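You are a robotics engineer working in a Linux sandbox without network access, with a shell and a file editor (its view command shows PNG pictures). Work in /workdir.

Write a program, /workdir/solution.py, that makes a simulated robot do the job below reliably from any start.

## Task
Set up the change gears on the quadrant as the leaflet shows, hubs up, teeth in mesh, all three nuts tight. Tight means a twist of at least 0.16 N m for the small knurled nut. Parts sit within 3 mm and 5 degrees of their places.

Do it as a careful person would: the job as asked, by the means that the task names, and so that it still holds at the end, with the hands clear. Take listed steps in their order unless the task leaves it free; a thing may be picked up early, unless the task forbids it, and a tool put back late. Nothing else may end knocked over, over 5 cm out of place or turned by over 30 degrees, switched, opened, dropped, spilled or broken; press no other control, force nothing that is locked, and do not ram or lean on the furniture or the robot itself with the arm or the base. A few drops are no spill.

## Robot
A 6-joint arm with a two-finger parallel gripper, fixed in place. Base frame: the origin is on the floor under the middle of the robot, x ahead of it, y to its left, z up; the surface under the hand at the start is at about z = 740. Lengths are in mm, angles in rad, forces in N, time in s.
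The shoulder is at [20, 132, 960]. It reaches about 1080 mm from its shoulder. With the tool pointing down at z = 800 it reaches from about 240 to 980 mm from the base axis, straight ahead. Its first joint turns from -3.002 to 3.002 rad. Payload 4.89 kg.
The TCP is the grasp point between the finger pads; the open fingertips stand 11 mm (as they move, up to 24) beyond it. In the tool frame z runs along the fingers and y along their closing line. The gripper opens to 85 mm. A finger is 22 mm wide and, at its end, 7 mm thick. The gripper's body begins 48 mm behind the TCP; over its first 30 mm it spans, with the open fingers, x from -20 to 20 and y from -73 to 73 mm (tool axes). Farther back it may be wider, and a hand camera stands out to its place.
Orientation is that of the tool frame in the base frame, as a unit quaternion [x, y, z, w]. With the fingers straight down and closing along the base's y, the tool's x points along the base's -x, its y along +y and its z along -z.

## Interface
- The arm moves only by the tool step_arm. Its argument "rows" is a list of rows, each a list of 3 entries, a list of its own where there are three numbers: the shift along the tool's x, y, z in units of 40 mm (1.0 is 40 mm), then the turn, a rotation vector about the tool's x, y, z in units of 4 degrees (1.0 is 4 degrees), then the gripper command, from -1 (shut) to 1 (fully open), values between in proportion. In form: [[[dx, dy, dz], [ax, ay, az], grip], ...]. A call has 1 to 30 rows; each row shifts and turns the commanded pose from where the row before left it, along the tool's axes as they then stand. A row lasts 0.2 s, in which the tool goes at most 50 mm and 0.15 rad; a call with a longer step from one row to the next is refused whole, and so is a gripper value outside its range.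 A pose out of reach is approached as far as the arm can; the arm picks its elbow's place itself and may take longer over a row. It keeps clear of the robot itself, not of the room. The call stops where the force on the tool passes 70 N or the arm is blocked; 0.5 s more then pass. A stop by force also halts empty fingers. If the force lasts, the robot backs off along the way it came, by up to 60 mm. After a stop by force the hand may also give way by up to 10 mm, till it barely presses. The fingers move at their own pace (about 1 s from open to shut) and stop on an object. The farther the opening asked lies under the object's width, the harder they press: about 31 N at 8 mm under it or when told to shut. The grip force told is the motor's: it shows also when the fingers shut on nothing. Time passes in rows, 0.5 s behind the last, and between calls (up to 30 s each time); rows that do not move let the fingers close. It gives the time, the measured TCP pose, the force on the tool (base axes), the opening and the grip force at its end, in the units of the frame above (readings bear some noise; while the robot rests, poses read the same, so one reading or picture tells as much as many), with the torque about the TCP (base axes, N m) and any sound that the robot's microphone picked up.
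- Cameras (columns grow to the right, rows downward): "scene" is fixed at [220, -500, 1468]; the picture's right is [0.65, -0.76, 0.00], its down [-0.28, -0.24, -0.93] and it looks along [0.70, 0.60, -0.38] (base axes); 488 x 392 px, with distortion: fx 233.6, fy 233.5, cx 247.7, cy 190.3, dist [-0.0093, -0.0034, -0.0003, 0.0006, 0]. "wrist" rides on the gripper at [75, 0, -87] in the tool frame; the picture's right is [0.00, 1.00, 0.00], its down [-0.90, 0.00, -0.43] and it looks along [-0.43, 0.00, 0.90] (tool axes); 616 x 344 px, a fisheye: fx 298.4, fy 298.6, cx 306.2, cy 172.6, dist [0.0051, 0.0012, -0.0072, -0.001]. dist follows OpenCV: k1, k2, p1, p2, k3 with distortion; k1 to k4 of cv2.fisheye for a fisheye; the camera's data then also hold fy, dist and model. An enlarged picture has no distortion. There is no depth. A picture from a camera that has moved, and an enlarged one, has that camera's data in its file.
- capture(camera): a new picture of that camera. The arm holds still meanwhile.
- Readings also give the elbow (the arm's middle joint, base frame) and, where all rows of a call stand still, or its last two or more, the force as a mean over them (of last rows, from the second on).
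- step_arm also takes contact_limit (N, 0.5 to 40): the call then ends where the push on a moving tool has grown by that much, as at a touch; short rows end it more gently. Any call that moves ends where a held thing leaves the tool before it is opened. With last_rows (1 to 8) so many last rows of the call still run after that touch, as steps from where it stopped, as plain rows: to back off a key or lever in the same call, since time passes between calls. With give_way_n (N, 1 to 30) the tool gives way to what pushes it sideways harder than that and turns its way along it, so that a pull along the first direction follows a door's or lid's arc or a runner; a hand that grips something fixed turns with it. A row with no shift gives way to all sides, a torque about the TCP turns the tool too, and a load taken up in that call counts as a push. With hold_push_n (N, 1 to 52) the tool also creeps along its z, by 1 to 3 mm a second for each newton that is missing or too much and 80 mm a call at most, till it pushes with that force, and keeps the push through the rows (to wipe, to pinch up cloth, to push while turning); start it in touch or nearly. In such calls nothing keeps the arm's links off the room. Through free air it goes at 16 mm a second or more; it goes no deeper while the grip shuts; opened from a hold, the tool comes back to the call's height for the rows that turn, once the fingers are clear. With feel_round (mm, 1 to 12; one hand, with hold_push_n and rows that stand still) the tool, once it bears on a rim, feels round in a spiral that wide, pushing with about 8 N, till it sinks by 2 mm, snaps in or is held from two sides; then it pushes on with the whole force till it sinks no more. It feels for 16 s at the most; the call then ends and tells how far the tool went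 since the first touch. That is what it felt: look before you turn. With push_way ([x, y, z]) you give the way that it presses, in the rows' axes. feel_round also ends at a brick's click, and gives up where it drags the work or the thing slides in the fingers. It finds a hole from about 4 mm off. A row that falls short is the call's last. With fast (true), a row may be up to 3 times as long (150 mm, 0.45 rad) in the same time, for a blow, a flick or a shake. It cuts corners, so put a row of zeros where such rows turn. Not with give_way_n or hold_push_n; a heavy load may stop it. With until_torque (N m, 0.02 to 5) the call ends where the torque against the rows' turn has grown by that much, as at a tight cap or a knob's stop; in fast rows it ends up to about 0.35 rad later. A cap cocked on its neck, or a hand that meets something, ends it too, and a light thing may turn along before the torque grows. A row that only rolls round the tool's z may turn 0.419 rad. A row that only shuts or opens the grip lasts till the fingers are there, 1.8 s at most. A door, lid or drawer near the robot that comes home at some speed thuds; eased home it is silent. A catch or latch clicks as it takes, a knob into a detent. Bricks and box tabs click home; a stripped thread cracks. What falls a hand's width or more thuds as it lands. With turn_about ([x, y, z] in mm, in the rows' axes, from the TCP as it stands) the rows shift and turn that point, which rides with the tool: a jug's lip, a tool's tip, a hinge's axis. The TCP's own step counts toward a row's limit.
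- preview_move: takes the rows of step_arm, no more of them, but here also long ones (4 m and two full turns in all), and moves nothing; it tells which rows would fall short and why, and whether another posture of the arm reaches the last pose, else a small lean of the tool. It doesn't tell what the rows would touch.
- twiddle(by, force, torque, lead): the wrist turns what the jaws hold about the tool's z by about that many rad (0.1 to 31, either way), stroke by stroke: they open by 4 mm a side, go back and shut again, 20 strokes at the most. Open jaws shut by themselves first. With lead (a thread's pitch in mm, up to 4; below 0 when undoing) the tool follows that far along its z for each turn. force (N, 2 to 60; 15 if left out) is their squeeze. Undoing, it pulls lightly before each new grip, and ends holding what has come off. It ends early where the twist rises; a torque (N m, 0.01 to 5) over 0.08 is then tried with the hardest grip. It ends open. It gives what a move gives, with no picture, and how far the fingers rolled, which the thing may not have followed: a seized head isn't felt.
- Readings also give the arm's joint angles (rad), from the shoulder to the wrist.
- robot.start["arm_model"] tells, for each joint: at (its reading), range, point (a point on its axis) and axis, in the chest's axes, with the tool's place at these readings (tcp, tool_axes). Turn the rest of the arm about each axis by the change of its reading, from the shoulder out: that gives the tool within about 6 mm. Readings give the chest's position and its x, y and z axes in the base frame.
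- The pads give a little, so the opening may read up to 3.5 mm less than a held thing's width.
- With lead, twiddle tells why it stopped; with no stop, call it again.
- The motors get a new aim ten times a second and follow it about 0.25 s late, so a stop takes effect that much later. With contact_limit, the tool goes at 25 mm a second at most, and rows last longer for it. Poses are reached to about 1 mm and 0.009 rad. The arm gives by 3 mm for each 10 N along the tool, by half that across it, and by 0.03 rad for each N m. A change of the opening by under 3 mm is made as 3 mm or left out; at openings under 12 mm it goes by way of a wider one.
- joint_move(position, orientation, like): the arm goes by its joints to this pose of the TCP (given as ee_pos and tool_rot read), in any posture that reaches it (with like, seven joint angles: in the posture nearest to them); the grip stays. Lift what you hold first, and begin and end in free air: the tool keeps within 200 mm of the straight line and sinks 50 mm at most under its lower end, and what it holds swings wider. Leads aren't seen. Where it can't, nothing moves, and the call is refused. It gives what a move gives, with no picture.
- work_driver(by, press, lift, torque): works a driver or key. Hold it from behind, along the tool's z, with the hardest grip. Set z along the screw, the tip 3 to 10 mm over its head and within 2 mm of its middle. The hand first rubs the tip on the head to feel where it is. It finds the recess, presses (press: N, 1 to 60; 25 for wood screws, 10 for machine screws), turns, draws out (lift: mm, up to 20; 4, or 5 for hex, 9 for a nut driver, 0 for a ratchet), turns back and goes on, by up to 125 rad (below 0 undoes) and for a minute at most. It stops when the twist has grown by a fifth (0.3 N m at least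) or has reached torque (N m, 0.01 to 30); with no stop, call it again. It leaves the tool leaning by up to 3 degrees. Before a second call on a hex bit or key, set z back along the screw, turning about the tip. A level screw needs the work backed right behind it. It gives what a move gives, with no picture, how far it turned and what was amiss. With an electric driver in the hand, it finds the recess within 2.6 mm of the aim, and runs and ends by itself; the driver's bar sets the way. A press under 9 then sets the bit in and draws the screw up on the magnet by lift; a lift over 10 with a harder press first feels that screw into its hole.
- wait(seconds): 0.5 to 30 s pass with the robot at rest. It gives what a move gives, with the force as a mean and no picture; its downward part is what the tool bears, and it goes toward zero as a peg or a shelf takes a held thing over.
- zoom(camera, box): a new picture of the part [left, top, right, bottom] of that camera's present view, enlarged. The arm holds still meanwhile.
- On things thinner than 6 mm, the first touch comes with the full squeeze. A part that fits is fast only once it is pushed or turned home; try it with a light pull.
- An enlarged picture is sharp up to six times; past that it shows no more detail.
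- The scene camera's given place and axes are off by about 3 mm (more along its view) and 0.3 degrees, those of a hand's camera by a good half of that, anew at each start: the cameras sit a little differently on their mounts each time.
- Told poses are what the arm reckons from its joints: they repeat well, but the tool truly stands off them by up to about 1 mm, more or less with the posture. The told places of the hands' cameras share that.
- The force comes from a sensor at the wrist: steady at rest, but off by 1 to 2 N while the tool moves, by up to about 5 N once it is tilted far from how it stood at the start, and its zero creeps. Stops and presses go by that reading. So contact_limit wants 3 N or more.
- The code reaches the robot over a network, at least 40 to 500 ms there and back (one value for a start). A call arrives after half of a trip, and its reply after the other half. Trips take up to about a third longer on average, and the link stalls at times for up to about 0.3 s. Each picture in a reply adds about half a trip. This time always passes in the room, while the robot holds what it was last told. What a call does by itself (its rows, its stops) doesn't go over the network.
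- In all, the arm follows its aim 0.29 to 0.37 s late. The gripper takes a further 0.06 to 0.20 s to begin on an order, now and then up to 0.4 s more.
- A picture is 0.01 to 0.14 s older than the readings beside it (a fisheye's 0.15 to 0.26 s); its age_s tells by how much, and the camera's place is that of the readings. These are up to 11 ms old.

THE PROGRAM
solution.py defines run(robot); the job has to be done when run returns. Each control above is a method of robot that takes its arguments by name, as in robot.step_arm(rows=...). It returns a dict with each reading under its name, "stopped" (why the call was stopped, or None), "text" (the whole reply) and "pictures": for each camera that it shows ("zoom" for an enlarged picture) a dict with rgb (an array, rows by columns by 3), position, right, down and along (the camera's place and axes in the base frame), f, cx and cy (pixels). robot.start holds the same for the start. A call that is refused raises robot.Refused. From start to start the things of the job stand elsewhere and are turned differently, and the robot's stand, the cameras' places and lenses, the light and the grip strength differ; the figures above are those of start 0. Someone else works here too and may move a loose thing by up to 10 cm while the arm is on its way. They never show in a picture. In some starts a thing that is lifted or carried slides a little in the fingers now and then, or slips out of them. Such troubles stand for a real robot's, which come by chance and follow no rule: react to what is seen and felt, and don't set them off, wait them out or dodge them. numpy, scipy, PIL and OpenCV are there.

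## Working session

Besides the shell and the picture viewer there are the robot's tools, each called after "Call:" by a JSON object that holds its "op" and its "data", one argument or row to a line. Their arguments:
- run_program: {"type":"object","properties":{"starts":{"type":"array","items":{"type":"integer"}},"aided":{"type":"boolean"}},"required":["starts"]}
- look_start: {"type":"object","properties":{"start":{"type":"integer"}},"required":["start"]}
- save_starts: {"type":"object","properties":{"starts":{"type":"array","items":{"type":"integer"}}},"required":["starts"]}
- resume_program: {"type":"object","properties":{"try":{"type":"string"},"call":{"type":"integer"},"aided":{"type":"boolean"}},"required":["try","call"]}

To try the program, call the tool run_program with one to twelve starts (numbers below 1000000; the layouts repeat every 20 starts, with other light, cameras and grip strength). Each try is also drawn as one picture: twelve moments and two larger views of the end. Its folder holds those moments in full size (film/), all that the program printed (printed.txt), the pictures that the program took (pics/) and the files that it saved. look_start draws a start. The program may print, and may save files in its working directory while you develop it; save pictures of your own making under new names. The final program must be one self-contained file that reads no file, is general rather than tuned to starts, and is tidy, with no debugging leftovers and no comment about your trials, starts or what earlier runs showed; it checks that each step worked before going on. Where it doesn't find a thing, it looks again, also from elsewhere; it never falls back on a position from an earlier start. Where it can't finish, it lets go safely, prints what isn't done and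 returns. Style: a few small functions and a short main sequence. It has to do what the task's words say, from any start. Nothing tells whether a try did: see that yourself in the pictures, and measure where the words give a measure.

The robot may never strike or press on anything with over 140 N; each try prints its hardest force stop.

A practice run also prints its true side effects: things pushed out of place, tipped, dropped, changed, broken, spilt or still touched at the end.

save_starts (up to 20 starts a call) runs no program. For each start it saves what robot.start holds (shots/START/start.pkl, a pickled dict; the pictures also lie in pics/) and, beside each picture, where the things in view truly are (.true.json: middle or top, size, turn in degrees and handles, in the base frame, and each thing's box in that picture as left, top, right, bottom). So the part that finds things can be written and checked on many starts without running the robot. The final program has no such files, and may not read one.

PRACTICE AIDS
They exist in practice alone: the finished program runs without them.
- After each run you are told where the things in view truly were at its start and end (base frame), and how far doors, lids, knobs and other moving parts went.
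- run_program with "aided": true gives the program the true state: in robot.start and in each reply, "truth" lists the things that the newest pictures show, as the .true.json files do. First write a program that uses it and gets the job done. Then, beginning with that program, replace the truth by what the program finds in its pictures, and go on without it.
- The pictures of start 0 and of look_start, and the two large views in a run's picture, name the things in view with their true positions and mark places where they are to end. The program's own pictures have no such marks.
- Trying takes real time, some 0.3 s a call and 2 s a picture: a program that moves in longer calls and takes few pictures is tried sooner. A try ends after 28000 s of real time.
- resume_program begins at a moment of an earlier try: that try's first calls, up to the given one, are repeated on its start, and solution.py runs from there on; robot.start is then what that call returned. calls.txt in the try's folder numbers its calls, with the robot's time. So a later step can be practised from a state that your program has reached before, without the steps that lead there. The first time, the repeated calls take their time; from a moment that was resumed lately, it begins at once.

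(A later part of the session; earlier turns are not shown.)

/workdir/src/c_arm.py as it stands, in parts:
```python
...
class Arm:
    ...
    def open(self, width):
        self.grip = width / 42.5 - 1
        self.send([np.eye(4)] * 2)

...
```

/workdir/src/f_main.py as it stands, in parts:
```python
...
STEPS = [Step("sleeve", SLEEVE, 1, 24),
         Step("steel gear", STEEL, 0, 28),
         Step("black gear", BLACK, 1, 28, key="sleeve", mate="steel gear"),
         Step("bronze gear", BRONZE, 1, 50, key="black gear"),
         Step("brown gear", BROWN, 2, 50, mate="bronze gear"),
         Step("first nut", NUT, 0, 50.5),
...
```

```bash
cd /workdir && cat src/c_arm.py src/d_find.py
```

```text
# ---------------------------------------------------------------- arm

BASE = np.array([60.0, 0.0, 960.0])    # where the first two joint axes cross
FLIP = frame(turn=(0, np.pi, 0))
TIPS = 23.4                            # fingertips beyond the TCP while they hold a part


class Trouble(Exception):
    """A step did not work."""


def tool(position, yaw, lean=0.0):
    """Fingers down, the camera behind them as seen along yaw; lean tips the fingers forward."""
    return upright(position, yaw) @ frame(turn=(0, -lean, 0)) @ FLIP


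def heading(pose):
    return np.arctan2(-pose[0, 1], pose[1, 1])


def raised(pose, height):
    return frame((0, 0, height)) @ pose


def bearing(point):
    """The first joint's angle with the wrist over this point."""
    x, y = point[:2] - BASE[:2]
    return np.arctan2(y, x) - np.arcsin(133 / max(np.hypot(x, y), 134))


def reachable(pose):
    wrist = apply(pose, (0, 0, -242))
    side = apply(upright((0, 0, 0), bearing(wrist)), (0, 1, 0))
    link = np.cross(pose[:3, 2], side)
    stretch = norm(wrist - BASE - 133 * side - 100 * link / norm(link))
    return 250 < stretch < 806 and abs(wrap(heading(pose) - bearing(wrist))) < 165 * DEG


def between(start, end, step):
    """Evenly spaced poses after start, up to end."""
    shift, turn = (end - start)[:3, 3], turn_of(inv(start) @ end)
    count = int(max(norm(shift) / step, norm(turn) / min(0.14, 0.01 * step)) + 1)
    return [frame(shift * k / count) @ start @ frame(turn=turn * k / count) for k in range(1, count + 1)]


class Arm:
    """Moves the tool. aim: the commanded pose; pose: the measured one; load: the held part, in the tool's frame."""

    def __init__(self, robot):
        self.robot, self.grip, self.load, self.mount = robot, 1.0, None, np.zeros(6)
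        self.aim = self.note(robot.start)
        self.lens = robot.start["pictures"]["wrist"]
        camera = np.transpose([self.lens[name] for name in ("right", "down", "along", "position")])
        self.eye = inv(self.pose) @ np.vstack([camera, (0, 0, 0, 1)])
        self.anchor()

    def note(self, reply):
        self.reply, self.width = reply, reply["gripper_width"]
        self.pose = frame(reply["ee_pos"], Rotation.from_quat(reply["tool_rot"]).as_rotvec())
        return self.pose

    def move(self, *poses, step=40.0, **options):
        """Goes through the poses, step mm a row; tells whether it got to the last one."""
        way = [self.aim] + [pose for a, b in zip((self.aim, *poses), poses) for pose in between(a, b, step)]
        way += [] if options else way[-1:] * 2
        for first in range(0, len(way) - 1, 30):
            part = way[first:first + 31]
            self.send([inv(a) @ b for a, b in zip(part, part[1:])], **options)
            self.aim = part[-1]
            if self.reply["stopped"]:    # the commanded pose stays on the way, as far as the tool got
                fine = [pose for a, b in zip(part, part[1:]) for pose in between(a, b, step / 10)]
                self.aim = min(fine, key=lambda pose: norm((pose - self.pose) * (30, 30, 30, 1)))
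                return False
        return norm((self.pose - self.aim)[:3, 3]) < 6

    def send(self, changes, **options):
        rows = [[(change[:3, 3] / 40).tolist(), (turn_of(change) / (4 * DEG)).tolist(), self.grip] for change in changes]
        self.note(self.robot.step_arm(rows=rows, **options))

    def anchor(self):
        """In free air: commands the aim outright, after calls that leave the commanded pose unknown."""
        with suppress(self.robot.Refused):
            self.note(self.robot.joint_move(position=self.aim[:3, 3].tolist(), like=self.reply["joint angles"],
                                            orientation=Rotation.from_matrix(self.aim[:3, :3]).as_quat().tolist()))

    def open(self, width):
        self.grip = width / 42.5 - 1
        self.send([np.eye(4)] * 2)

    def travel(self, goal, floor, step=40.0):
        """Goes to the goal with the TCP no lower than floor on the way, never across the wrist's stop."""
        start, end = (raised(pose, max(0, floor - pose[2, 3])) for pose in (self.aim, goal))
        yaws = [bearing(pose[:3, 3]) + wrap(heading(pose) - bearing(pose[:3, 3])) for pose in (start, end)]
        way = [start, end, goal]
        if abs(yaws[1] - yaws[0]) > 2.5:
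            way.insert(1, tool((start + end)[:3, 3] / 2, np.mean(yaws)))
        if not self.move(*way, step=step):
            raise Trouble("the arm was stopped on its way")

    def holds(self):
        return self.load is not None and abs(self.width - self.load.model.grip[0] + 1) < 4

    def load_pose(self):
        return self.pose @ self.load.pose

    def placing(self, pose):
        """The tool's pose that puts the held part at this pose."""
        return pose @ inv(self.load.pose)

    def look(self, point, radius):
        """An enlarged picture of a ball about the point."""
        local = apply(inv(self.pose @ self.eye), point)
        middle, half = project(self.lens, local), self.lens["f"] * radius / norm(local)
        size = np.tile(self.lens["rgb"].shape[1::-1], 2)
        box = np.clip(np.r_[middle - half, middle + half], 0, size).round().astype(int)
        return self.view(self.robot.zoom(camera="wrist", box=box.tolist())["pictures"]["zoom"])

    def view(self, picture):
        return View(picture, self.pose @ self.eye, self.mount)


# ---------------------------------------------------------------- finding things

Thing = namedtuple("Thing", "model pose score", defaults=[1.0])
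PARTS = [BROWN, BLACK, STEEL, BRONZE, SLEEVE, NUT]
BENCH_Z = 740.0
FLAT = (1.5, 1.5, 0.25, 0.002, 0.002, 0.05)    # how far a search may be off for a part on the bench,
LEVEL = (1.5, 1.5, 3, 0.002, 0.002, 0.05)      # on a stud,
ASKEW = (2, 2, 3, 0.06, 0.06, 0.05)            # lying anyhow
HELD = (2, 2, 2, 0.03, 0.03, 0.03)             # and in the hand
TILTS = [11 * DEG * k * np.array([np.cos(a), np.sin(a), 0])
         for k in range(4) for a in np.linspace(0, 2 * np.pi, 6 * k or 1, False)]


class Bench:
    """What is known of the quadrant and the parts."""

    def __init__(self, quadrant):
        self.quadrant, self.fitted, self.loose, self.dropped = quadrant, {}, [], None
        self.kinds, self.ghosts = PARTS, []    # what to look for, and matches that proved false
        self.z, self.front = quadrant[2, 3], yaw_of(quadrant) + np.pi / 2
        self.clear_z = self.z + 135    # at this height the empty hand passes over the studs

    def stud(self, index, height):
        return apply(self.quadrant, (*STUDS[index][:2], height))

    def things(self):
        return [Thing(QUADRANT, self.quadrant), *self.fitted.values(), *self.loose]

    def forget(self, thing):
        self.loose = [other for other in self.loose if not same(other, thing)]


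def same(a, b):
    return a.model is b.model and norm((a.pose - b.pose)[:2, 3]) < 15


def watch(arm, point, distance, radius, yaw, floor, slant=18 * DEG):
    """Opens the hand, takes the camera to the point and looks; where the arm is short, more obliquely."""
    arm.grip = 1.0
    for lean in np.arange(0, 50, 5) * DEG:
        pose = tool(point, yaw if lean < 12 * DEG else bearing(point), lean)
        pose = pose @ frame(distance * np.array([np.sin(slant), 0, -np.cos(slant)]) - arm.eye[:3, 3])
        if reachable(pose) and reachable(raised(pose, max(0, floor - pose[2, 3]))):
            arm.travel(pose, floor)
            return arm.look(point, radius)
    raise Trouble("a place is too far away to look at")


def touch(arm, point, width, span):
    """Feels with the fingertips, width mm apart, for a top within span mm over or under the point; gives its z."""
    pose = tool(point + (0, 0, TIPS), bearing(point))
    arm.open(width)
    arm.travel(raised(pose, span), pose[2, 3] + 60)
    arm.move(raised(pose, -span), step=1, contact_limit=3)
    felt, height = arm.reply["stopped"], arm.pose[2, 3] - TIPS
    arm.move(raised(pose, 60))
    if not felt:
        raise Trouble("a stud was not felt")
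    return height


def find_quadrant(arm):
    """Finds the quadrant, and from several views of it how the camera really sits on the hand."""
    for azimuth in np.array([-15, 25, -50, 60, -85]) * DEG:
        arm.travel(tool(apply(upright(BASE, azimuth), (500, 0, 140)), azimuth, 8 * DEG), BENCH_Z + 300)
        view = arm.view(arm.robot.capture(camera="wrist")["pictures"]["wrist"])
        plane = upright((*apply(view.camera(), (0, 0, 480))[:2], BENCH_Z))
        score, pose = search(view, QUADRANT, plane, 380, 0.4, np.arange(0, 360, 4) * DEG)[0]
        if score < QUADRANT.least:
            continue
        middle = apply(pose, (0, -8, 35))
        views = [watch(arm, middle, 250, 112, bearing(middle), BENCH_Z + 170)]
        yaws = yaw_of(pose) + np.add.outer([0, 180], np.arange(-5, 6)).ravel() * DEG
        score, pose = search(views[0], QUADRANT, upright(pose[:3, 3]), 20, 1.2, yaws)[0]
        if score < 0.45:
            continue
        views = [watch(arm, apply(pose, (x, y, tip - 25)), 175, 55, bearing(middle) + turn * DEG, BENCH_Z + 130,
                       slant * DEG)
                 for turn, slant in ((-110, 18), (0, 28), (110, 18)) for x, y, _, tip in STUDS]
        share, pose = fit(views, QUADRANT, pose, (3, 3, 3, 0.002, 0.002, 0.02), 7, calibrate=True)
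        if share > 0.35:
            pose = raised(pose, touch(arm, apply(pose, (0, 0, STUDS[1][3])), 3, 8) - STUDS[1][3] - pose[2, 3])
            return fit(views, QUADRANT, pose, (2, 2, 0.1, 0.002, 0.002, 0.01), 3, calibrate=True)[1]
    raise Trouble("the quadrant was not found")


def gap(things, points):
    """The least distance in plan between the points and whatever stands about as high or higher."""
    gaps = [99.0]
    for thing in things:
        x, y, z = np.atleast_2d(apply(inv(thing.pose), points)).T
        gaps += [np.where(z < top + 4, np.hypot(x - a, y - b) - radius, 99).min()
                 for a, b, radius, _, top in thing.model.solids]
        if thing.model is QUADRANT:
            gaps.append(np.where(z < 28, np.maximum(abs(x) - 105, abs(y + 8) - 42), 99).min())
    return min(gaps)


def scan(arm, bench, point):
    """Looks at the bench round the point and notes anew which parts lie there."""
    plane = upright((*point[:2], bench.z), bench.front)
    view = watch(arm, plane[:3, 3], 400, 175, bench.front, bench.clear_z + 60, 16 * DEG)
    found = [old for old in bench.loose if abs(apply(inv(plane), old.pose[:3, 3])).max() > 125]
    found += [Thing(model, pose, score - model.least) for model in bench.kinds
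              for score, pose in search(view, model, plane, 135, 2.0) if score > model.least]
    bench.loose = []
    for thing in sorted(found, key=lambda thing: (thing.model.order < 3, -thing.score)):
        if gap(bench.things(), thing.pose[:3, 3]) > 8 and not any(same(thing, ghost) for ghost in bench.ghosts):
            bench.loose.append(thing)


def survey(arm, bench, wanted):
    """Scans the bench from the quadrant outwards until all the wanted parts are known."""
    for x, y in [(x, y) for x in (-120, 120, -360, 360, -600, 600) for y in (-125, 115)]:
        names = [thing.model.name for thing in bench.loose]
        if all(names.count(model.name) >= sum(other is model for other in wanted) for model in wanted):
            return
        with suppress(Trouble):
            scan(arm, bench, apply(bench.quadrant, (x, y, 0)))


def inspect(arm, bench, model, guesses, reach, distance, spread):
    """The part that stands within reach mm of one of the guessed poses, or None.

    It must show at one place from two sides, which a printed picture does not.
    """
    views = []
    for swing, slant in np.array([(70, 20), (0, 0), (-70, 20), (140, 20)]) * DEG:
        middle = np.mean(guesses, 0)[:3, 3] + (0, 0, 20)
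        view = watch(arm, middle, distance, radius_of(model) + 20, bench.front + swing, bench.clear_z, slant)
        score, pose = best_match(view, model, guesses, reach, 3)
        if score > model.least:
            views, guesses, reach = views + [view], [pose], 4
        if len(views) == 2:
            pose = fit(views, model, pose, spread, 2)[1]
            return Thing(model, pose if model.key is None else find_key(arm, bench, model, pose, views))
        if score < model.least / 2:
            return None


def find_key(arm, bench, model, pose, views):
    """The pose turned so that its x axis points at the key; looks straight down until that is clear."""
    turns = np.linspace(0, 2 * np.pi, model.order or 120, endpoint=False)
    for swing in (-90 * DEG, 110 * DEG, None):
        scores = sum(key_scores(view, model, fit([view], model, pose, FLAT)[1], turns) for view in views)
        best = turns[scores.argmax()]
        if swing is None or scores.max() > 0.7 + scores[abs(wrap(turns - best)) > 30 * DEG].max():
            return pose @ upright((0, 0, 0), best)
        views.append(watch(arm, apply(pose, (0, 0, 20)), 260, radius_of(model) + 10, bench.front + swing, bench.clear_z, 0))


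def rummage(arm, bench, dropped):
    """A dropped part that lies near where it left the hand, also askew or on top of something; else None."""
    model, middle = dropped.model, np.r_[dropped.pose[:2, 3], bench.z]
    view = watch(arm, middle, 355, 150, bench.front, bench.clear_z, 0)
    planes = [frame(middle, tilt) @ frame((0, 0, height))
              for tilt in TILTS for height in np.arange(-100 * norm(tilt), 56 + 100 * norm(tilt), 14)]
    peaks = sorted((peak for plane in planes for peak in search(view, model, plane, 100, 1.5)), key=lambda p: -p[0])
    poses = [pose for score, pose in peaks if score > model.least and -8 < pose[2, 3] - bench.z < 75]
    for _ in range(3):
        if poses:
            pose, ray = poses[0], (poses[0] - view.camera())[:3, 3] / 355
            guesses = [frame(ray * depth) @ pose @ frame(turn=tilt / 2)
                       for depth in range(-18, 19, 3) for tilt in TILTS[:7]]
            thing = inspect(arm, bench, model, guesses, 3, 300, ASKEW)
            if thing and not any(same(thing, other) for other in bench.fitted.values()):
                return thing
            poses = [other for other in poses if norm((other - pose)[:2, 3]) > 25]
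    return None


def locate(arm, bench, model):
    """A loose part of this kind as it lies now; searches the bench again if it is not where it was."""
    if bench.dropped and bench.dropped.model is model is not SLEEVE:
        found = rummage(arm, bench, bench.dropped)
        if found:
            bench.forget(found)
            return found
    for _ in range(8):
        survey(arm, bench, [model])
        known = [thing for thing in bench.loose if thing.model.name == model.name]
        if not known:
            break
        thing = max(known, key=lambda thing: thing.score)
        found = inspect(arm, bench, thing.model, [thing.pose], 12, 360, FLAT)
        if found:
            bench.forget(thing)
            return found
        bench.ghosts.append(thing)
        scan(arm, bench, thing.pose[:3, 3])
    bench.ghosts = []
    raise Trouble(f"the {model.name} was not found")
```

```bash
cd /workdir && cat src/e_hand.py src/f_main.py
```

```text
# ---------------------------------------------------------------- handling

PLAY = 11    # how much wider than a part the fingers open


def hand_points(pose, width):
    """Corners of the fingers, their links, the gripper's body and the camera."""
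    corners = [(11, width / 2, TIPS), (11, width / 2 + 7, TIPS), (0, width / 2 + 7, TIPS),
               (13, width / 2 + 20, TIPS - 25), (0, width / 2 + 20, TIPS - 25),
               (15, width / 2 + 32, TIPS - 45), (0, width / 2 + 32, TIPS - 45), (20, 70, -45)]
    points = [(x * a, y * b, z) for x, y, z in corners for a in (-1, 1) for b in (-1, 1)]
    return apply(pose, points + [(x, y, -65) for x in (60, 85, 110) for y in (-40, -20, 0, 20, 40)])


def grip_pose(thing, yaw, lean):
    """The tool's pose that has the part between the pads, the lowest corner of the fingers at grip height."""
    back = np.clip(20 * lean, -6, 6)
    height = thing.model.grip[1] + (11 - abs(back)) * abs(np.sin(lean))
    return thing.pose @ tool((0, 0, height), yaw - yaw_of(thing.pose), lean) @ frame((-back, 0, -TIPS))


def awkwardness(bench, model, pose):
    """Grows as the hand at this pose has less room or the wrist is farther round."""
    if not (reachable(pose) and reachable(raised(pose, 60))):
        return np.inf
    points = hand_points(pose, model.grip[0] + PLAY)
    room = min(gap(bench.things(), points), 10 * (points[:, 2].min() - bench.z))
    return max(0, 10 - room) + wrap(heading(pose) - bearing(pose[:3, 3])) ** 2


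def choose_grip(bench, thing, goal=None):
    """The best upright grip, also for the goal pose if that is set; a leaning one where none will do."""
    model, options = thing.model, []
    for turn in np.arange(0, 360, 180 if model is FALLEN else 5) * DEG:
        yaw = yaw_of(thing.pose) + turn
        on_key = 60 * max(0, abs(np.sin(turn)) - 0.4) * (model is SLEEVE)    # its key stays between the pads
        if abs(wrap(yaw - bench.front)) < 122 * DEG:
            pose = grip_pose(thing, yaw, 0)
            there = 0 if goal is None else awkwardness(bench, model, goal @ inv(thing.pose) @ pose)
            options.append((on_key + there + awkwardness(bench, model, pose), yaw, 0))
        if abs(wrap(yaw - bearing(thing.pose[:3, 3]))) < 50 * DEG:
            options += [(on_key + 30 + 10 * lean + awkwardness(bench, model, grip_pose(thing, yaw, lean)), yaw, lean)
                        for lean in np.arange(6, 40, 3) * DEG]
    cost, yaw, lean = min(options)
    if cost == np.inf:
        raise Trouble("it is out of reach")
    return grip_pose(thing, yaw, lean)


def pick(arm, bench, thing, grip):
    """Grips the part, after a last look that it is still there."""
    model = thing.model
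    arm.open(model.grip[0] + PLAY)
    arm.travel(frame(45 * thing.pose[:3, 2]) @ grip, 0)
    view = arm.look(apply(thing.pose, (0, 0, 15)), radius_of(model) + 15)
    score, pose = search(view, model, thing.pose, 4, 3, [0.0])[0]
    if score < 0.7 * model.least:
        raise Trouble("it has been moved")
    pose = fit([view], model, pose, FLAT)[1]
    grip = frame((*(pose - thing.pose)[:2, 3], 0)) @ grip
    arm.move(grip, step=5, contact_limit=6)
    if norm((arm.pose - grip)[:3, 3]) > (model.edges[:, 2].max() - model.grip[1]) / 2:
        raise Trouble("the fingers met something")
    arm.open(0)
    arm.load = Thing(model, inv(arm.pose) @ pose)
    if not arm.holds():
        raise Trouble("the grip missed it")
    bench.dropped = None


def carry(arm, bench, goal):
    """Brings the held part to the goal pose: just over the other parts, and higher to pass over the studs."""
    start = arm.aim @ arm.load.pose
    line = np.linspace(start[:3, 3], goal[:3, 3], 100) * (1, 1, 0)
    near = [gap(bench.things()[:1], point) < 65 for point in line]
    lowest = start[2, 3] - radius_of(arm.load.model) * np.sin(tilt_of(start))
    low, high = (arm.aim[2, 3] + max(35, bench.z + height - lowest) for height in (35, 99))
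    if any(near) and not near[0]:
        arm.travel(frame(line[near.index(True)] - line[0]) @ raised(arm.aim, low - arm.aim[2, 3]), low, 20)
    arm.travel(arm.placing(goal), high if any(near) else low, 20)


def measure_load(arm):
    """Looks how the part sits between the fingers."""
    model, guess = arm.load.model, arm.load_pose()
    view = arm.look(apply(guess, (0, 0, model.solids[0][4] / 2)), max(radius_of(model) + 8, 30))
    pose = best_match(view, model, [raised(guess, -slide) for slide in (0, 2.5, 5, 7.5)], 5, 4)[1]
    share, pose = fit([view], model, pose, HELD)
    if share < 0.45 or not arm.holds():
        raise Trouble("it does not sit well in the hand")
    arm.load = Thing(model, inv(arm.pose) @ pose)


def withdraw(arm):
    arm.move(raised(arm.aim, 50), step=15)
    arm.anchor()


def let_go(arm):
    arm.load = None
    arm.open(min(arm.width + 12, 85))
    withdraw(arm)


def set_down(arm, bench):
    """Puts the held part on a free place in front of the quadrant; a fallen sleeve square to the arm."""
    def cost(place):
        room = gap(bench.things(), place) - radius_of(model)
        far = norm(place[:2] - BASE[:2])
        return 50 * max(0, 30 - room) + 50 * max(0, abs(far - 600) - 170) + norm(place - now[:3, 3])

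    model, now = arm.load.model, arm.load_pose()
    place = min((apply(bench.quadrant, (x, y, 0))
                 for x in range(-300, 301, 25) for y in range(-200, -140 if model is FALLEN else 1, 25)), key=cost)
    yaw = heading(now)
    if model is FALLEN:
        yaw += wrap(bearing(place) + np.pi / 2 - yaw, np.pi)
    spot = upright(place, yaw)
    carry(arm, bench, raised(spot, 35))
    arm.move(arm.placing(raised(spot, -8)), step=2, contact_limit=5)
    let_go(arm)
    bench.loose.append(Thing(model, spot))


def grip_fallen(arm, bench, thing):
    """Grips the fallen sleeve at a slant from its narrow end, so that it can be set down on its flange."""
    pick(arm, bench, thing, frame(6 * thing.pose[:3, 0]) @ grip_pose(thing, yaw_of(thing.pose), -56 * DEG))
    arm.load = Thing(SLEEVE, arm.load.pose @ LYING)


def take(arm, bench, thing, goal):
    """Takes the part with an upright hand; one that lies far off, askew or on its side is first set down handily."""
    for go in range(5):
        square = abs(np.cos(yaw_of(thing.pose) - bearing(thing.pose[:3, 3]))) < 0.4
        if thing.model is FALLEN and go > 0 and square:
            grip_fallen(arm, bench, thing)
        else:
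            pick(arm, bench, thing, choose_grip(bench, thing, goal))
            if thing.model is not FALLEN and tilt_of(arm.aim @ FLIP) < 3 * DEG:
                return
        set_down(arm, bench)
        thing = locate(arm, bench, thing.model)
    raise Trouble("it could not be taken upright")


def recover(arm, bench):
    """After a failed move: puts a part that is still held back on the bench, or looks where it went."""
    if arm.holds():
        set_down(arm, bench)
        return
    if arm.load:
        bench.dropped = Thing(arm.load.model, arm.load_pose())
    let_go(arm)
    scan(arm, bench, arm.pose[:3, 3])


# ---------------------------------------------------------------- the job

# key: the fitted part whose key this one follows; mate: the gear it meshes with
Step = namedtuple("Step", "name model stud seat key mate", defaults=[None, None])
STEPS = [Step("sleeve", SLEEVE, 1, 24),
         Step("steel gear", STEEL, 0, 28),
         Step("black gear", BLACK, 1, 28, key="sleeve", mate="steel gear"),
         Step("bronze gear", BRONZE, 1, 50, key="black gear"),
         Step("brown gear", BROWN, 2, 50, mate="bronze gear"),
         Step("first nut", NUT, 0, 50.5),
         Step("second nut", NUT, 1, 72.5),
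         Step("third nut", NUT, 2, 72.5)]
PITCH, TORQUE = 1.25, 0.25


def meshing_yaw(model, position, mate, near):
    """The yaw closest to near at which the gear's teeth fall between those of its mate."""
    x, y = position[:2] - mate.pose[:2, 3]
    line = np.arctan2(y, x)
    yaw = line + np.pi + (np.pi - mate.model.order * (yaw_of(mate.pose) - line)) / model.order
    return near + wrap(yaw - near, 2 * np.pi / model.order)


def seat_of(arm, bench, step):
    """The pose in which the part goes on its stud: by the key, or else as suits the hand once it holds it."""
    place = bench.stud(step.stud, step.seat)
    if step.key:
        return upright(place, yaw_of(bench.fitted[step.key].pose))
    if arm.load:
        return min((upright(place, yaw * DEG) for yaw in range(0, 360, 5)),
                   key=lambda pose: awkwardness(bench, step.model, arm.placing(pose)))
    return None


def lower(arm, approach, way, home):
    """Lowers the held part through the approach and then the way, until its underside is below z = home.

    On the approach it makes up for what the arm misses sideways; where it catches on a rim, it feels round.
    """
    trim = np.eye(4)
    for pose in approach:
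        if not arm.move(trim @ arm.placing(pose), step=3, contact_limit=8):
            break
        trim[:2, 3] += 0.4 * (pose - arm.load_pose())[:2, 3]
    for feel in (False, True, False, True, False):
        if not arm.holds():
            break
        if feel:
            arm.send([np.eye(4)] * 3, hold_push_n=8, feel_round=4)
            arm.aim = arm.pose
            trim[:2, 3] = (arm.load_pose() - way[-1])[:2, 3]
        else:
            all(arm.move(trim @ arm.placing(pose), step=2, contact_limit=8) for pose in way)
        if arm.load_pose()[2, 3] < home:
            return
    raise Trouble("it did not go down its stud")


def put_on(arm, bench, step, thing):
    """Brings the part to its stud and lowers it: a nut onto the thread, the others to their seats."""
    take(arm, bench, thing, seat_of(arm, bench, step))
    seat = meshed = seat_of(arm, bench, step)
    tip = STUDS[step.stud][3] - step.seat
    carry(arm, bench, raised(seat, tip + 12))
    measure_load(arm)
    if step.mate:
        meshed = upright(seat[:3, 3], meshing_yaw(step.model, seat[:3, 3], bench.fitted[step.mate], yaw_of(seat)))
    if step.model is NUT:
        lower(arm, [raised(seat, tip + rise) for rise in (8, 5, 3)], [raised(seat, tip - 9)], seat[2, 3] + tip - 3)
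    else:
        lower(arm, [raised(seat, tip - drop) for drop in (-3, 4, 8, 11)],
              [raised(seat, FACE + 5), raised(meshed, FACE + 2), raised(meshed, -4)], seat[2, 3] + 4)
    let_go(arm)


def on_stud(arm, bench, step):
    """The step's part if it shows on its stud, at whatever height; else None."""
    heights = np.arange(step.seat, STUDS[step.stud][3], 3)
    return inspect(arm, bench, step.model, [upright(bench.stud(step.stud, z)) for z in heights], 1.5, 210, LEVEL)


def fit_part(arm, bench, step, again):
    """Fits the sleeve or a gear and looks that it is on its seat."""
    def seated(thing):
        return thing is not None and thing.pose[2, 3] < bench.z + step.seat + 4

    thing = on_stud(arm, bench, step) if again else None
    if not seated(thing):
        for other in STEPS:
            if again and other.name in (step.key, step.mate):
                bench.fitted[other.name] = on_stud(arm, bench, other) or bench.fitted[other.name]
        put_on(arm, bench, step, thing or locate(arm, bench, step.model))
        thing = on_stud(arm, bench, step)
    if not seated(thing):
        raise Trouble("it is not on its seat")
    return thing


def nut_rise(arm, bench, step):
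    """How far over its seat the nut is felt; -12 where there is none."""
    top = bench.stud(step.stud, step.seat + 12)
    return touch(arm, top, 14, 18) - top[2]


def tighten(arm, bench, step):
    """Turns the nut down, centring the hand anew every few strokes, until the twist rises."""
    place = bench.stud(step.stud, step.seat + 4 + TIPS)
    arm.open(38)
    arm.travel(tool(place, bench.front), place[2] + 30, 10)
    for _ in range(10):
        arm.aim = arm.note(arm.robot.twiddle(by=7.8, force=15, torque=TORQUE, lead=PITCH))
        stop = arm.reply["stopped"]
        if stop and "twist" in stop:
            withdraw(arm)
            return
        arm.move(tool(place, heading(arm.pose)), step=5)
    raise Trouble("it did not come tight")


def fit_nut(arm, bench, step, again):
    """Fits a nut, tightens it and feels that it is on its seat."""
    if not again or nut_rise(arm, bench, step) < -6:
        put_on(arm, bench, step, locate(arm, bench, NUT))
        if nut_rise(arm, bench, step) < -6:
            raise Trouble("it is not on its stud")
    tighten(arm, bench, step)
    if abs(nut_rise(arm, bench, step) - 1) > 1.5:
        raise Trouble("it is not on its seat")
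    return Thing(NUT, upright(bench.stud(step.stud, step.seat)))


def do_step(arm, bench, step):
    """Fits one part, with further goes if something goes wrong."""
    for go in range(6):
        try:
            bench.kinds = PARTS + [FALLEN] * (go > 0 and step.model is SLEEVE)
            if go:
                recover(arm, bench)
            bench.fitted[step.name] = (fit_nut if step.model is NUT else fit_part)(arm, bench, step, go > 0)
            return
        except (Trouble, arm.robot.Refused) as trouble:
            print(f"{step.name}: {trouble}")
    recover(arm, bench)
    raise Trouble(f"the {step.name} could not be fitted")


def run(robot):
    arm, left = Arm(robot), list(STEPS)
    try:
        bench = Bench(find_quadrant(arm))
        survey(arm, bench, [step.model for step in STEPS])
        while left:
            do_step(arm, bench, left[0])
            left.pop(0)
        watch(arm, bench.stud(1, 40), 330, 130, bench.front, bench.clear_z)
    except (Trouble, robot.Refused) as trouble:
        print(f"Stopped: {trouble}")
        with suppress(robot.Refused):
            let_go(arm)
    print("Not done: " + ", ".join(step.name for step in left) if left else "The gears are set up.")
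```

```bash
cd /workdir && head -60 runs/020_start110/out.txt | cut -c1-200; cat dev_tail.py; cat mkstate.py; cat build.sh
```

```text
 [2] t443.9 joint_move {} p[674.4, -402.9, 924.7] F[0.0, -0.2, -0.4] M[0.05, 0.01, -0.02] w56.2 g0.1 
===== bronze gear call 2
bronze gear: resumed
 [5] t448.4 joint_move {} p[674.4, -402.9, 974.5] F[-0.1, -0.2, -0.5] M[0.07, 0.01, -0.03] w68.4 g0.1 
  search black gear [0.64] [ 671. -375.  768.]
  fit#1 black gear 0.54 [ 671.59 -375.14  769.76] yaw -2.6 tilt 0.0 
  fit#2 black gear 0.52 [ 671.82 -375.23  769.64] yaw -2.7 tilt 0.0 
  fit#3 black gear 0.68 [ 671.48 -375.12  769.48] yaw -2.6 tilt 0.0 
  fit#4 black gear 0.52 [ 671.82 -375.23  769.64] yaw -2.7 tilt 0.0 
  fit#5 black gear 0.68 [ 671.48 -375.12  769.48] yaw -2.6 tilt 0.0 
  fit#6 black gear 0.70 [ 671.38 -374.96  769.54] yaw -2.7 tilt 0.0 
  fit#7 black gear 0.52 [ 671.82 -375.23  769.64] yaw -2.7 tilt 0.0 
  fit#8 black gear 0.68 [ 671.48 -375.12  769.48] yaw -2.6 tilt 0.0 
  fit#9 black gear 0.70 [ 671.38 -374.96  769.54] yaw -2.7 tilt 0.0 
  fit#10 black gear 0.71 [ 672.29 -375.    769.6 ] yaw -2.6 tilt 0.0 
   key 27.4 4 1.91 1.76 []
  search bronze gear [0.35] [ 672. -377.  815.]
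  search bronze gear [0.51] [ 673. -375.  814.]
  fit#11 bronze gear 0.67 [ 672.1  -375.06  810.74] yaw -6.1 tilt 20.0 
  fit#12 bronze gear 0.84 [ 671.68 -374.72  810.67] yaw -6.4 tilt 20.0 
  fit#13 bronze gear 0.79 [ 672.16 -375.1   810.85] yaw -6.0 tilt 20.0 
   key -23.5 2 1.6 0.22 []
  search bronze gear [0.89] [ 672. -374.  810.]
  fit#14 bronze gear 0.94 [ 671.59 -374.14  810.1 ] yaw -23.5 tilt 19.9 
 [29] t534.9 step_arm {'contact_limit': 6} p[669.0, -362.0, 842.6] F[-0.3, 0.4, -0.9] M[-0.06, 0.02, 0.02] w41.4 g0.1 
 [30] t536.5 step_arm {} p[668.9, -362.1, 842.8] F[-0.8, -0.4, -0.2] M[-0.07, 0.04, 0.01] w30.0 g40.9 
 [31] t540.2 step_arm {} p[583.8, -285.3, 808.5] F[-0.3, -0.3, -1.2] M[0.07, -0.02, -0.01] w30.0 g40.7 
 [32] t544.5 step_arm {'contact_limit': 5} p[583.9, -285.0, 777.0] F[0.0, -0.1, 0.1] M[0.02, 0.02, 0.01] w30.0 g40.6 stopped in row 18: TOUCH
 [35] t549.0 joint_move {} p[583.1, -286.0, 827.0] F[-0.1, -0.1, -0.5] M[0.04, 0.01, -0.03] w42.6 g0.1 
  search bronze gear [0.87] [ 585. -286.  740.]
  search bronze gear [0.95] [ 584. -287.  740.]
  fit#15 bronze gear 0.60 [ 584.38 -287.04  740.63] yaw -26.7 tilt 0.0 
  fit#16 bronze gear 0.94 [ 584.81 -286.08  740.66] yaw -26.8 tilt 0.0 
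  fit#17 bronze gear 0.95 [ 584.37 -287.12  740.67] yaw -26.7 tilt 0.0 
   key -26.7 2 1.54 0.27 []
  search bronze gear [0.68] [ 584. -286.  741.]
  fit#18 bronze gear 0.80 [ 584.32 -286.34  740.55] yaw -26.6 tilt 0.1 
 [43] t565.3 step_arm {'contact_limit': 6} p[584.3, -286.0, 775.3] F[-0.2, 0.0, 0.4] M[0.0, -0.01, -0.01] w41.0 g0.1 
 [44] t567.1 step_arm {} p[584.3, -286.0, 775.4] F[-0.5, 0.1, 0.5] M[-0.02, -0.05, -0.01] w29.6 g41.1 
 [45] t569.1 step_arm {} p[589.7, -292.5, 810.4] F[-0.3, -0.1, -1.8] M[0.04, -0.02, -0.02] w29.6 g40.8 
 [46] t572.6 step_arm {} p[671.2, -374.2, 872.9] F[-0.5, -0.1, -1.3] M[0.04, -0.02, -0.02] w29.6 g40.5 
  fit#19 bronze gear 0.77 [ 671.45 -373.96  837.9 ] yaw 27.2 tilt 0.7 
   in hand [-0.36  0.09 35.  ] moved [0.04 0.33 0.15] [-0.24  0.48 -0.03]
 [48] t574.6 step_arm {'contact_limit': 8} p[671.1, -374.1, 864.0] F[-0.3, 0.2, -1.2] M[-0.02, -0.01, -0.01] w29.6 g40.3 
 [49] t576.0 step_arm {'contact_limit': 8} p[671.2, -374.2, 856.6] F[-0.1, -0.1, -1.1] M[0.04, 0.01, 0.01] w29.6 g41.2 
 [50] t577.2 step_arm {'contact_limit': 8} p[671.3, -374.2, 852.9] F[0.1, -0.1, -0.9] M[0.03, 0.04, 0.0] w29.6 g40.9 
 [51] t578.4 step_arm {'contact_limit': 8} p[671.4, -375.2, 850.0] F[-0.3, -0.2, -1.2] M[0.04, 0.0, 0.0] w29.6 g40.5 
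 [52] t580.3 step_arm {'contact_limit': 8} p[671.3, -374.9, 846.0] F[0.0, 0.0, 0.2] M[0.05, 0.01, -0.01] w29.6 g41.0 stopped in row 6: TOUCH
 [53] t594.4 step_arm {'hold_push_n': 8, 'feel_round': 4} p[666.4, -373.3, 843.1] F[0.3, -0.4, 0.5] M[0.0, 0.02, -0.02] w29.6 g41.0 the tool went since the first touch: [-5.0, 1.8, -2.9] | stopped in 
 [54] t595.7 step_arm {'contact_limit': 8} p[667.0, -373.5, 843.1] F[-0.4, 0.4, 4.9] M[-0.03, -0.07, -0.03] w29.6 g41.0 
 [55] t596.9 step_arm {'contact_limit': 8} p[667.1, -373.6, 843.1] F[-2.2, 1.7, 11.5] M[0.04, -0.02, -0.02] w29.6 g41.5 
 [56] t606.1 step_arm {'hold_push_n': 8, 'feel_round': 4} p[667.4, -373.0, 843.1] F[0.0, 0.8, -0.4] M[0.08, -0.06, 0.0] w29.6 g40.7 the tool went since the first touch: [0.2, 0.8, 0.0] | stopped in ro
 [57] t607.3 step_arm {'contact_limit': 8} p[667.5, -373.8, 843.4] F[-3.0, 3.5, 6.1] M[0.08, 0.04, -0.02] w29.6 g40.9 
 [58] t608.5 step_arm {'contact_limit': 8} p[667.4, -373.7, 843.4] F[-3.9, 3.0, 12.1] M[0.06, 0.0, -0.02] w29.6 g41.3 
bronze gear: it did not go down its stud
 [59] t612.3 step_arm {} p[582.9, -286.6, 809.9] F[-0.3, -0.2, -1.1] M[0.04, -0.01, -0.01] w29.6 g40.7 
 [60] t616.6 step_arm {'contact_limit': 5} p[583.0, -286.7, 779.5] F[-0.1, -0.1, -0.2] M[0.07, -0.02, 0.01] w29.6 g40.7 stopped in row 18: TOUCH
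 [63] t621.1 joint_move {} p[583.0, -285.8, 829.9] F[-0.2, 0.2, -0.5] M[0.02, -0.02, -0.04] w42.2 g0.0 
  search black gear [0.62] [ 671. -375.  768.]
  fit#20 black gear 0.62 [ 671.43 -375.06  769.76] yaw -1.8 tilt 0.0 


# ================= development only
import pickle as _pk, time as _tm
np.set_printoptions(precision=2, suppress=True, linewidth=200)
_LOG = []
def _ps(p): return f"{p[:3,3].round(2)} yaw {yaw_of(p)/DEG:.1f} tilt {tilt_of(p)/DEG:.1f}"
def _pic(v):
    d = dict(v.picture); d['told'] = v.told; d['rgb'] = cv2.imencode('.jpg', d['rgb'], [1, 97])[1]; return d
_fit, _search, _note = fit, search, Arm.note
def fit(views, model, guess, spread, window=1.2, calibrate=False):
    s, p = _fit(views, model, guess, spread, window, calibrate)
    _LOG.append(dict(kind='fit', pics=[_pic(v) for v in views], model=model.name if model is not FALLEN else 'fallen', guess=guess, pose=p, spread=spread, mount=views[0].mount.copy(), truth=_STATE.get('truth'), tool=_STATE['arm'].pose))
    print(f"  fit#{len(_LOG)-1} {model.name} {s:.2f} {_ps(p)}", views[0].mount if calibrate else '')
    return s, p
def search(view, model, plane, reach, scale, yaws=None):
    pk = _search(view, model, plane, reach, scale, yaws)
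    if reach > 100 and model.name == 'nut':
        _LOG.append(dict(kind='scan', pics=[_pic(view)], plane=plane, mount=view.mount.copy(), truth=_STATE.get('truth')))
    if 3 < reach < 100 and reach != 5 or model is QUADRANT: print(f"  search {model.name}", [round(float(a[0]), 2) for a in pk[:3]], pk[0][1][:3, 3].round())
    return pk
_STATE = {}
_attempt = do_step
def do_step(arm, bench, step):
    print('=====', step.name, 'call', arm.robot.n)
    _pk.dump((bench.__dict__ | dict(loose=[(t.model.name, t.pose, t.score) for t in bench.loose], ghosts=[], kinds=None, dropped=None, fitted={k: (t.model.name, t.pose) for k, t in bench.fitted.items()}), arm.mount, arm.eye, {k: v for k, v in arm.lens.items()}, arm.aim, arm.grip), open(f'state_{arm.robot.n}.pkl', 'wb'))
    return _attempt(arm, bench, step)
_find_key = find_key
def find_key(arm, bench, model, pose, views):
    p = _find_key(arm, bench, model, pose, views)
    turns = np.linspace(0, 2 * np.pi, model.order or 120, endpoint=False); sc = sum(key_scores(v, model, p, turns) for v in views)
    print('   key', round(yaw_of(p) / DEG, 1), len(views), sc[0].round(2), sc[abs(wrap(turns)) > 30 * DEG].max().round(2), [t['yaw'] for t in _STATE.get('truth') or [] if model.name.split()[0] in t['name']])
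    return p
_nut_rise = nut_rise
def nut_rise(arm, bench, step):
    r = _nut_rise(arm, bench, step); print('   nut rise', round(r, 2)); return r
_locate = locate
class _Stop(Exception): pass
def locate(arm, bench, model):
    try: return _locate(arm, bench, model)
    except Trouble as e:
        if 'not found' in str(e):
            _STATE['nf'] = _STATE.get('nf', 0) + 1
            if _STATE['nf'] > 1: raise _Stop(str(e))
        raise
_measure_load = measure_load
def measure_load(arm):
    held = arm.load.pose; _measure_load(arm); h = arm.load.pose
    print('   in hand', h[:3, 3], 'moved', h[:3, 3] - held[:3, 3], Rotation.from_matrix(h[:3, :3] @ held[:3, :3].T).as_rotvec() / DEG)
class _Spy:
    def __init__(s, robot): s._r = robot; s.start = robot.start; s.Refused = robot.Refused; s.n = 0
    def __getattr__(s, name):
        def call(**kw):
            r = getattr(s._r, name)(**kw); s.n += 1
            if r.get('truth'): _STATE['truth'] = r['truth']
            o = {k: v for k, v in kw.items() if k not in ('rows', 'camera', 'box', 'position', 'orientation', 'like')}
            if 'ee_pos' in r and (o or name == 'joint_move' or r['stopped'] or r['grasp_force'] > 3 or 'sound' in r['text']):
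                extra = [l for l in r['text'].split('\n') if not l.startswith(('t:', 'ee_pos', 'tool_rot', 'wrist_force', 'ft_torque', 'gripper_w', 'grasp_f', 'joint', 'elbow', 'chest'))]
                print(f" [{s.n}] t{r['t']} {name} {o} p{r['ee_pos']} F{r['wrist_force']} M{r['ft_torque']} w{r['gripper_width']} g{r['grasp_force']}", ' | '.join(l for l in extra if 'mean force' not in l).replace('the force on the tool changed by as much as was asked; the commanded pose now lies on the row\'s line, as far along as the tool got', 'TOUCH'))
            return r
        return call
_init = Arm.__init__
def _init2(self, robot): _STATE['arm'] = self; _init(self, robot)
Arm.__init__ = _init2
_run = run
_print, _OUT = print, []
def print(*a):
    line = ' '.join(map(str, a)); _OUT.append(line)
    if not line.startswith((' ', '=', '[')): _print(line, '@', _STATE['arm'].robot.n)
def run(robot):
    import traceback
    try: _run(_Spy(robot)); print('DONE')
    except Exception as e: _OUT.append(traceback.format_exc()); print('FAILED', repr(e))
    finally: _pk.dump(_LOG, open('log.pkl', 'wb')); print('cpu', round(_tm.process_time())); open('out.txt', 'w').write('\n'.join(_OUT))
import sys,pickle,base64,zlib,numpy as np
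run,n,first,dropped=sys.argv[1:5]
b,mount,eye,lens,aim,grip=pickle.load(open(f'runs/{run}/state_{n}.pkl','rb'))
lens['rgb']=lens['rgb'].shape
blob=base64.b64encode(zlib.compress(pickle.dumps((b,mount,eye,lens,aim,grip)))).decode()
open('state.py','w').write(f'''
def _resume(robot):
    import pickle,base64,zlib
    b,mount,eye,lens,aim,grip=pickle.loads(zlib.decompress(base64.b64decode("{blob}")))
    lens['rgb']=np.zeros(lens['rgb'],np.uint8)
    arm=Arm.__new__(Arm); arm.robot,arm.mount,arm.eye,arm.lens,arm.aim,arm.grip=robot,mount,eye,lens,aim,grip
    _STATE['arm']=arm; arm.load=None
    arm.grip=robot.start['gripper_width']/42.5-1 if robot.start['gripper_width']<84 else 1.0; arm.send([np.eye(4)]*2); arm.aim=arm.pose; arm.anchor()
    M={{m.name:m for m in PARTS}}
    bench=Bench(b['quadrant']); bench.loose=[Thing(M[n],p,s) for n,p,s in b['loose']]; bench.fitted={{k:Thing(M[n],p) for k,(n,p) in b['fitted'].items()}}
    return arm,bench
def run(robot):
    arm,bench=_resume(robot)
    names={{m.name:m for m in PARTS}}
    if '{dropped}': bench.dropped=Thing(names['{dropped}'],arm.pose); arm.load=None
    for step in [STEPS[k] for k in {first}]:
        do_step(arm,bench,step)
def _raise_once(f):
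    done=[]
    def g(*a):
        if not done: done.append(1); raise Trouble('resumed')
        return f(*a)
    return g
fit_part,fit_nut=_raise_once(fit_part),_raise_once(fit_nut)
''')
#!/bin/bash
cd /workdir; cat src/[a-z]_*.py "$@" > solution.py; python3 -m py_compile solution.py && wc -l solution.py; date
```

```bash
cd /workdir && python3 - <<'E'
p='src/f_main.py'; s=open(p).read()
old='''        for other in STEPS:
            if again and other.name in (step.key, step.mate):
'''
new='''        for other in STEPS:
            if again and not thing and other.name in (step.key, step.mate):    # they may have been turned
'''
assert old in s
open(p,'w').write(s.replace(old,new))
E
python3 mkstate.py 014_start61 39 "[0]" "" && ./build.sh state.py dev_tail.py; sed -n 36,56p runs/014_start61/calls.txt | cut -c1-150
```

```text
1025 solution.py
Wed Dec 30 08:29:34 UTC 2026
36 102.1 s step_arm
37 102.4 s zoom
38 109.2 s step_arm
39 109.5 s zoom
40 117.1 s step_arm
41 117.5 s zoom
42 121.3 s step_arm
43 121.7 s zoom
44 124.7 s step_arm
45 127.7 s step_arm
46 128.1 s zoom
47 131.3 s step_arm
48 133.2 s step_arm
49 134.9 s step_arm
50 136.9 s step_arm
51 139.1 s step_arm
52 140.2 s joint_move
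53 142.9 s step_arm
54 143.2 s zoom
55 150.6 s step_arm
56 150.9 s zoom
```

Call:
{"op": "resume_program", "data": {
  "try": "014_start61",
  "call": 52
}}

```text
start 61: the program ran to its end; ended at 315 s after 73 calls; force stops 0; side effects: none; picture: runs/021_start61/film.png
truly, at the start (base frame, mm): keyed sleeve middle [821.0, -408.0, 764.0], turned 4.0 degrees; bright steel gear middle [859.0, -203.0, 751.0], turned 82.0 degrees; black keyed gear middle [576.0, -212.0, 751.0], turned 24.0 degrees; bronze keyed gear middle [1066.0, -161.0, 751.0], turned 135.0 degrees; brown fibre gear middle [874.0, 38.0, 751.0], turned -26.0 degrees; small knurled nut middle [717.0, -429.0, 746.0], turned -143.0 degrees; small knurled nut middle [644.0, -272.0, 746.0], turned -148.0 degrees; small knurled nut middle [564.0, -401.0, 746.0], turned -55.0 degrees
truly, at the end (base frame, mm): keyed sleeve middle [707.0, -340.0, 788.0], turned -61.0 degrees; bright steel gear middle [859.0, -203.0, 751.0], turned 82.0 degrees; black keyed gear middle [576.0, -212.0, 751.0], turned 24.0 degrees; small knurled nut middle [717.0, -429.0, 746.0], turned -143.0 degrees; small knurled nut middle [644.0, -272.0, 746.0], turned -148.0 degrees; small knurled nut middle [564.0, -401.0, 746.0], turned -55.0 degrees; leaflet middle [880.0, -608.0, 873.0], turned -132.0 degrees
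sleeve: resumed @ 2
DONE @ 73
cpu 8 @ 73
```

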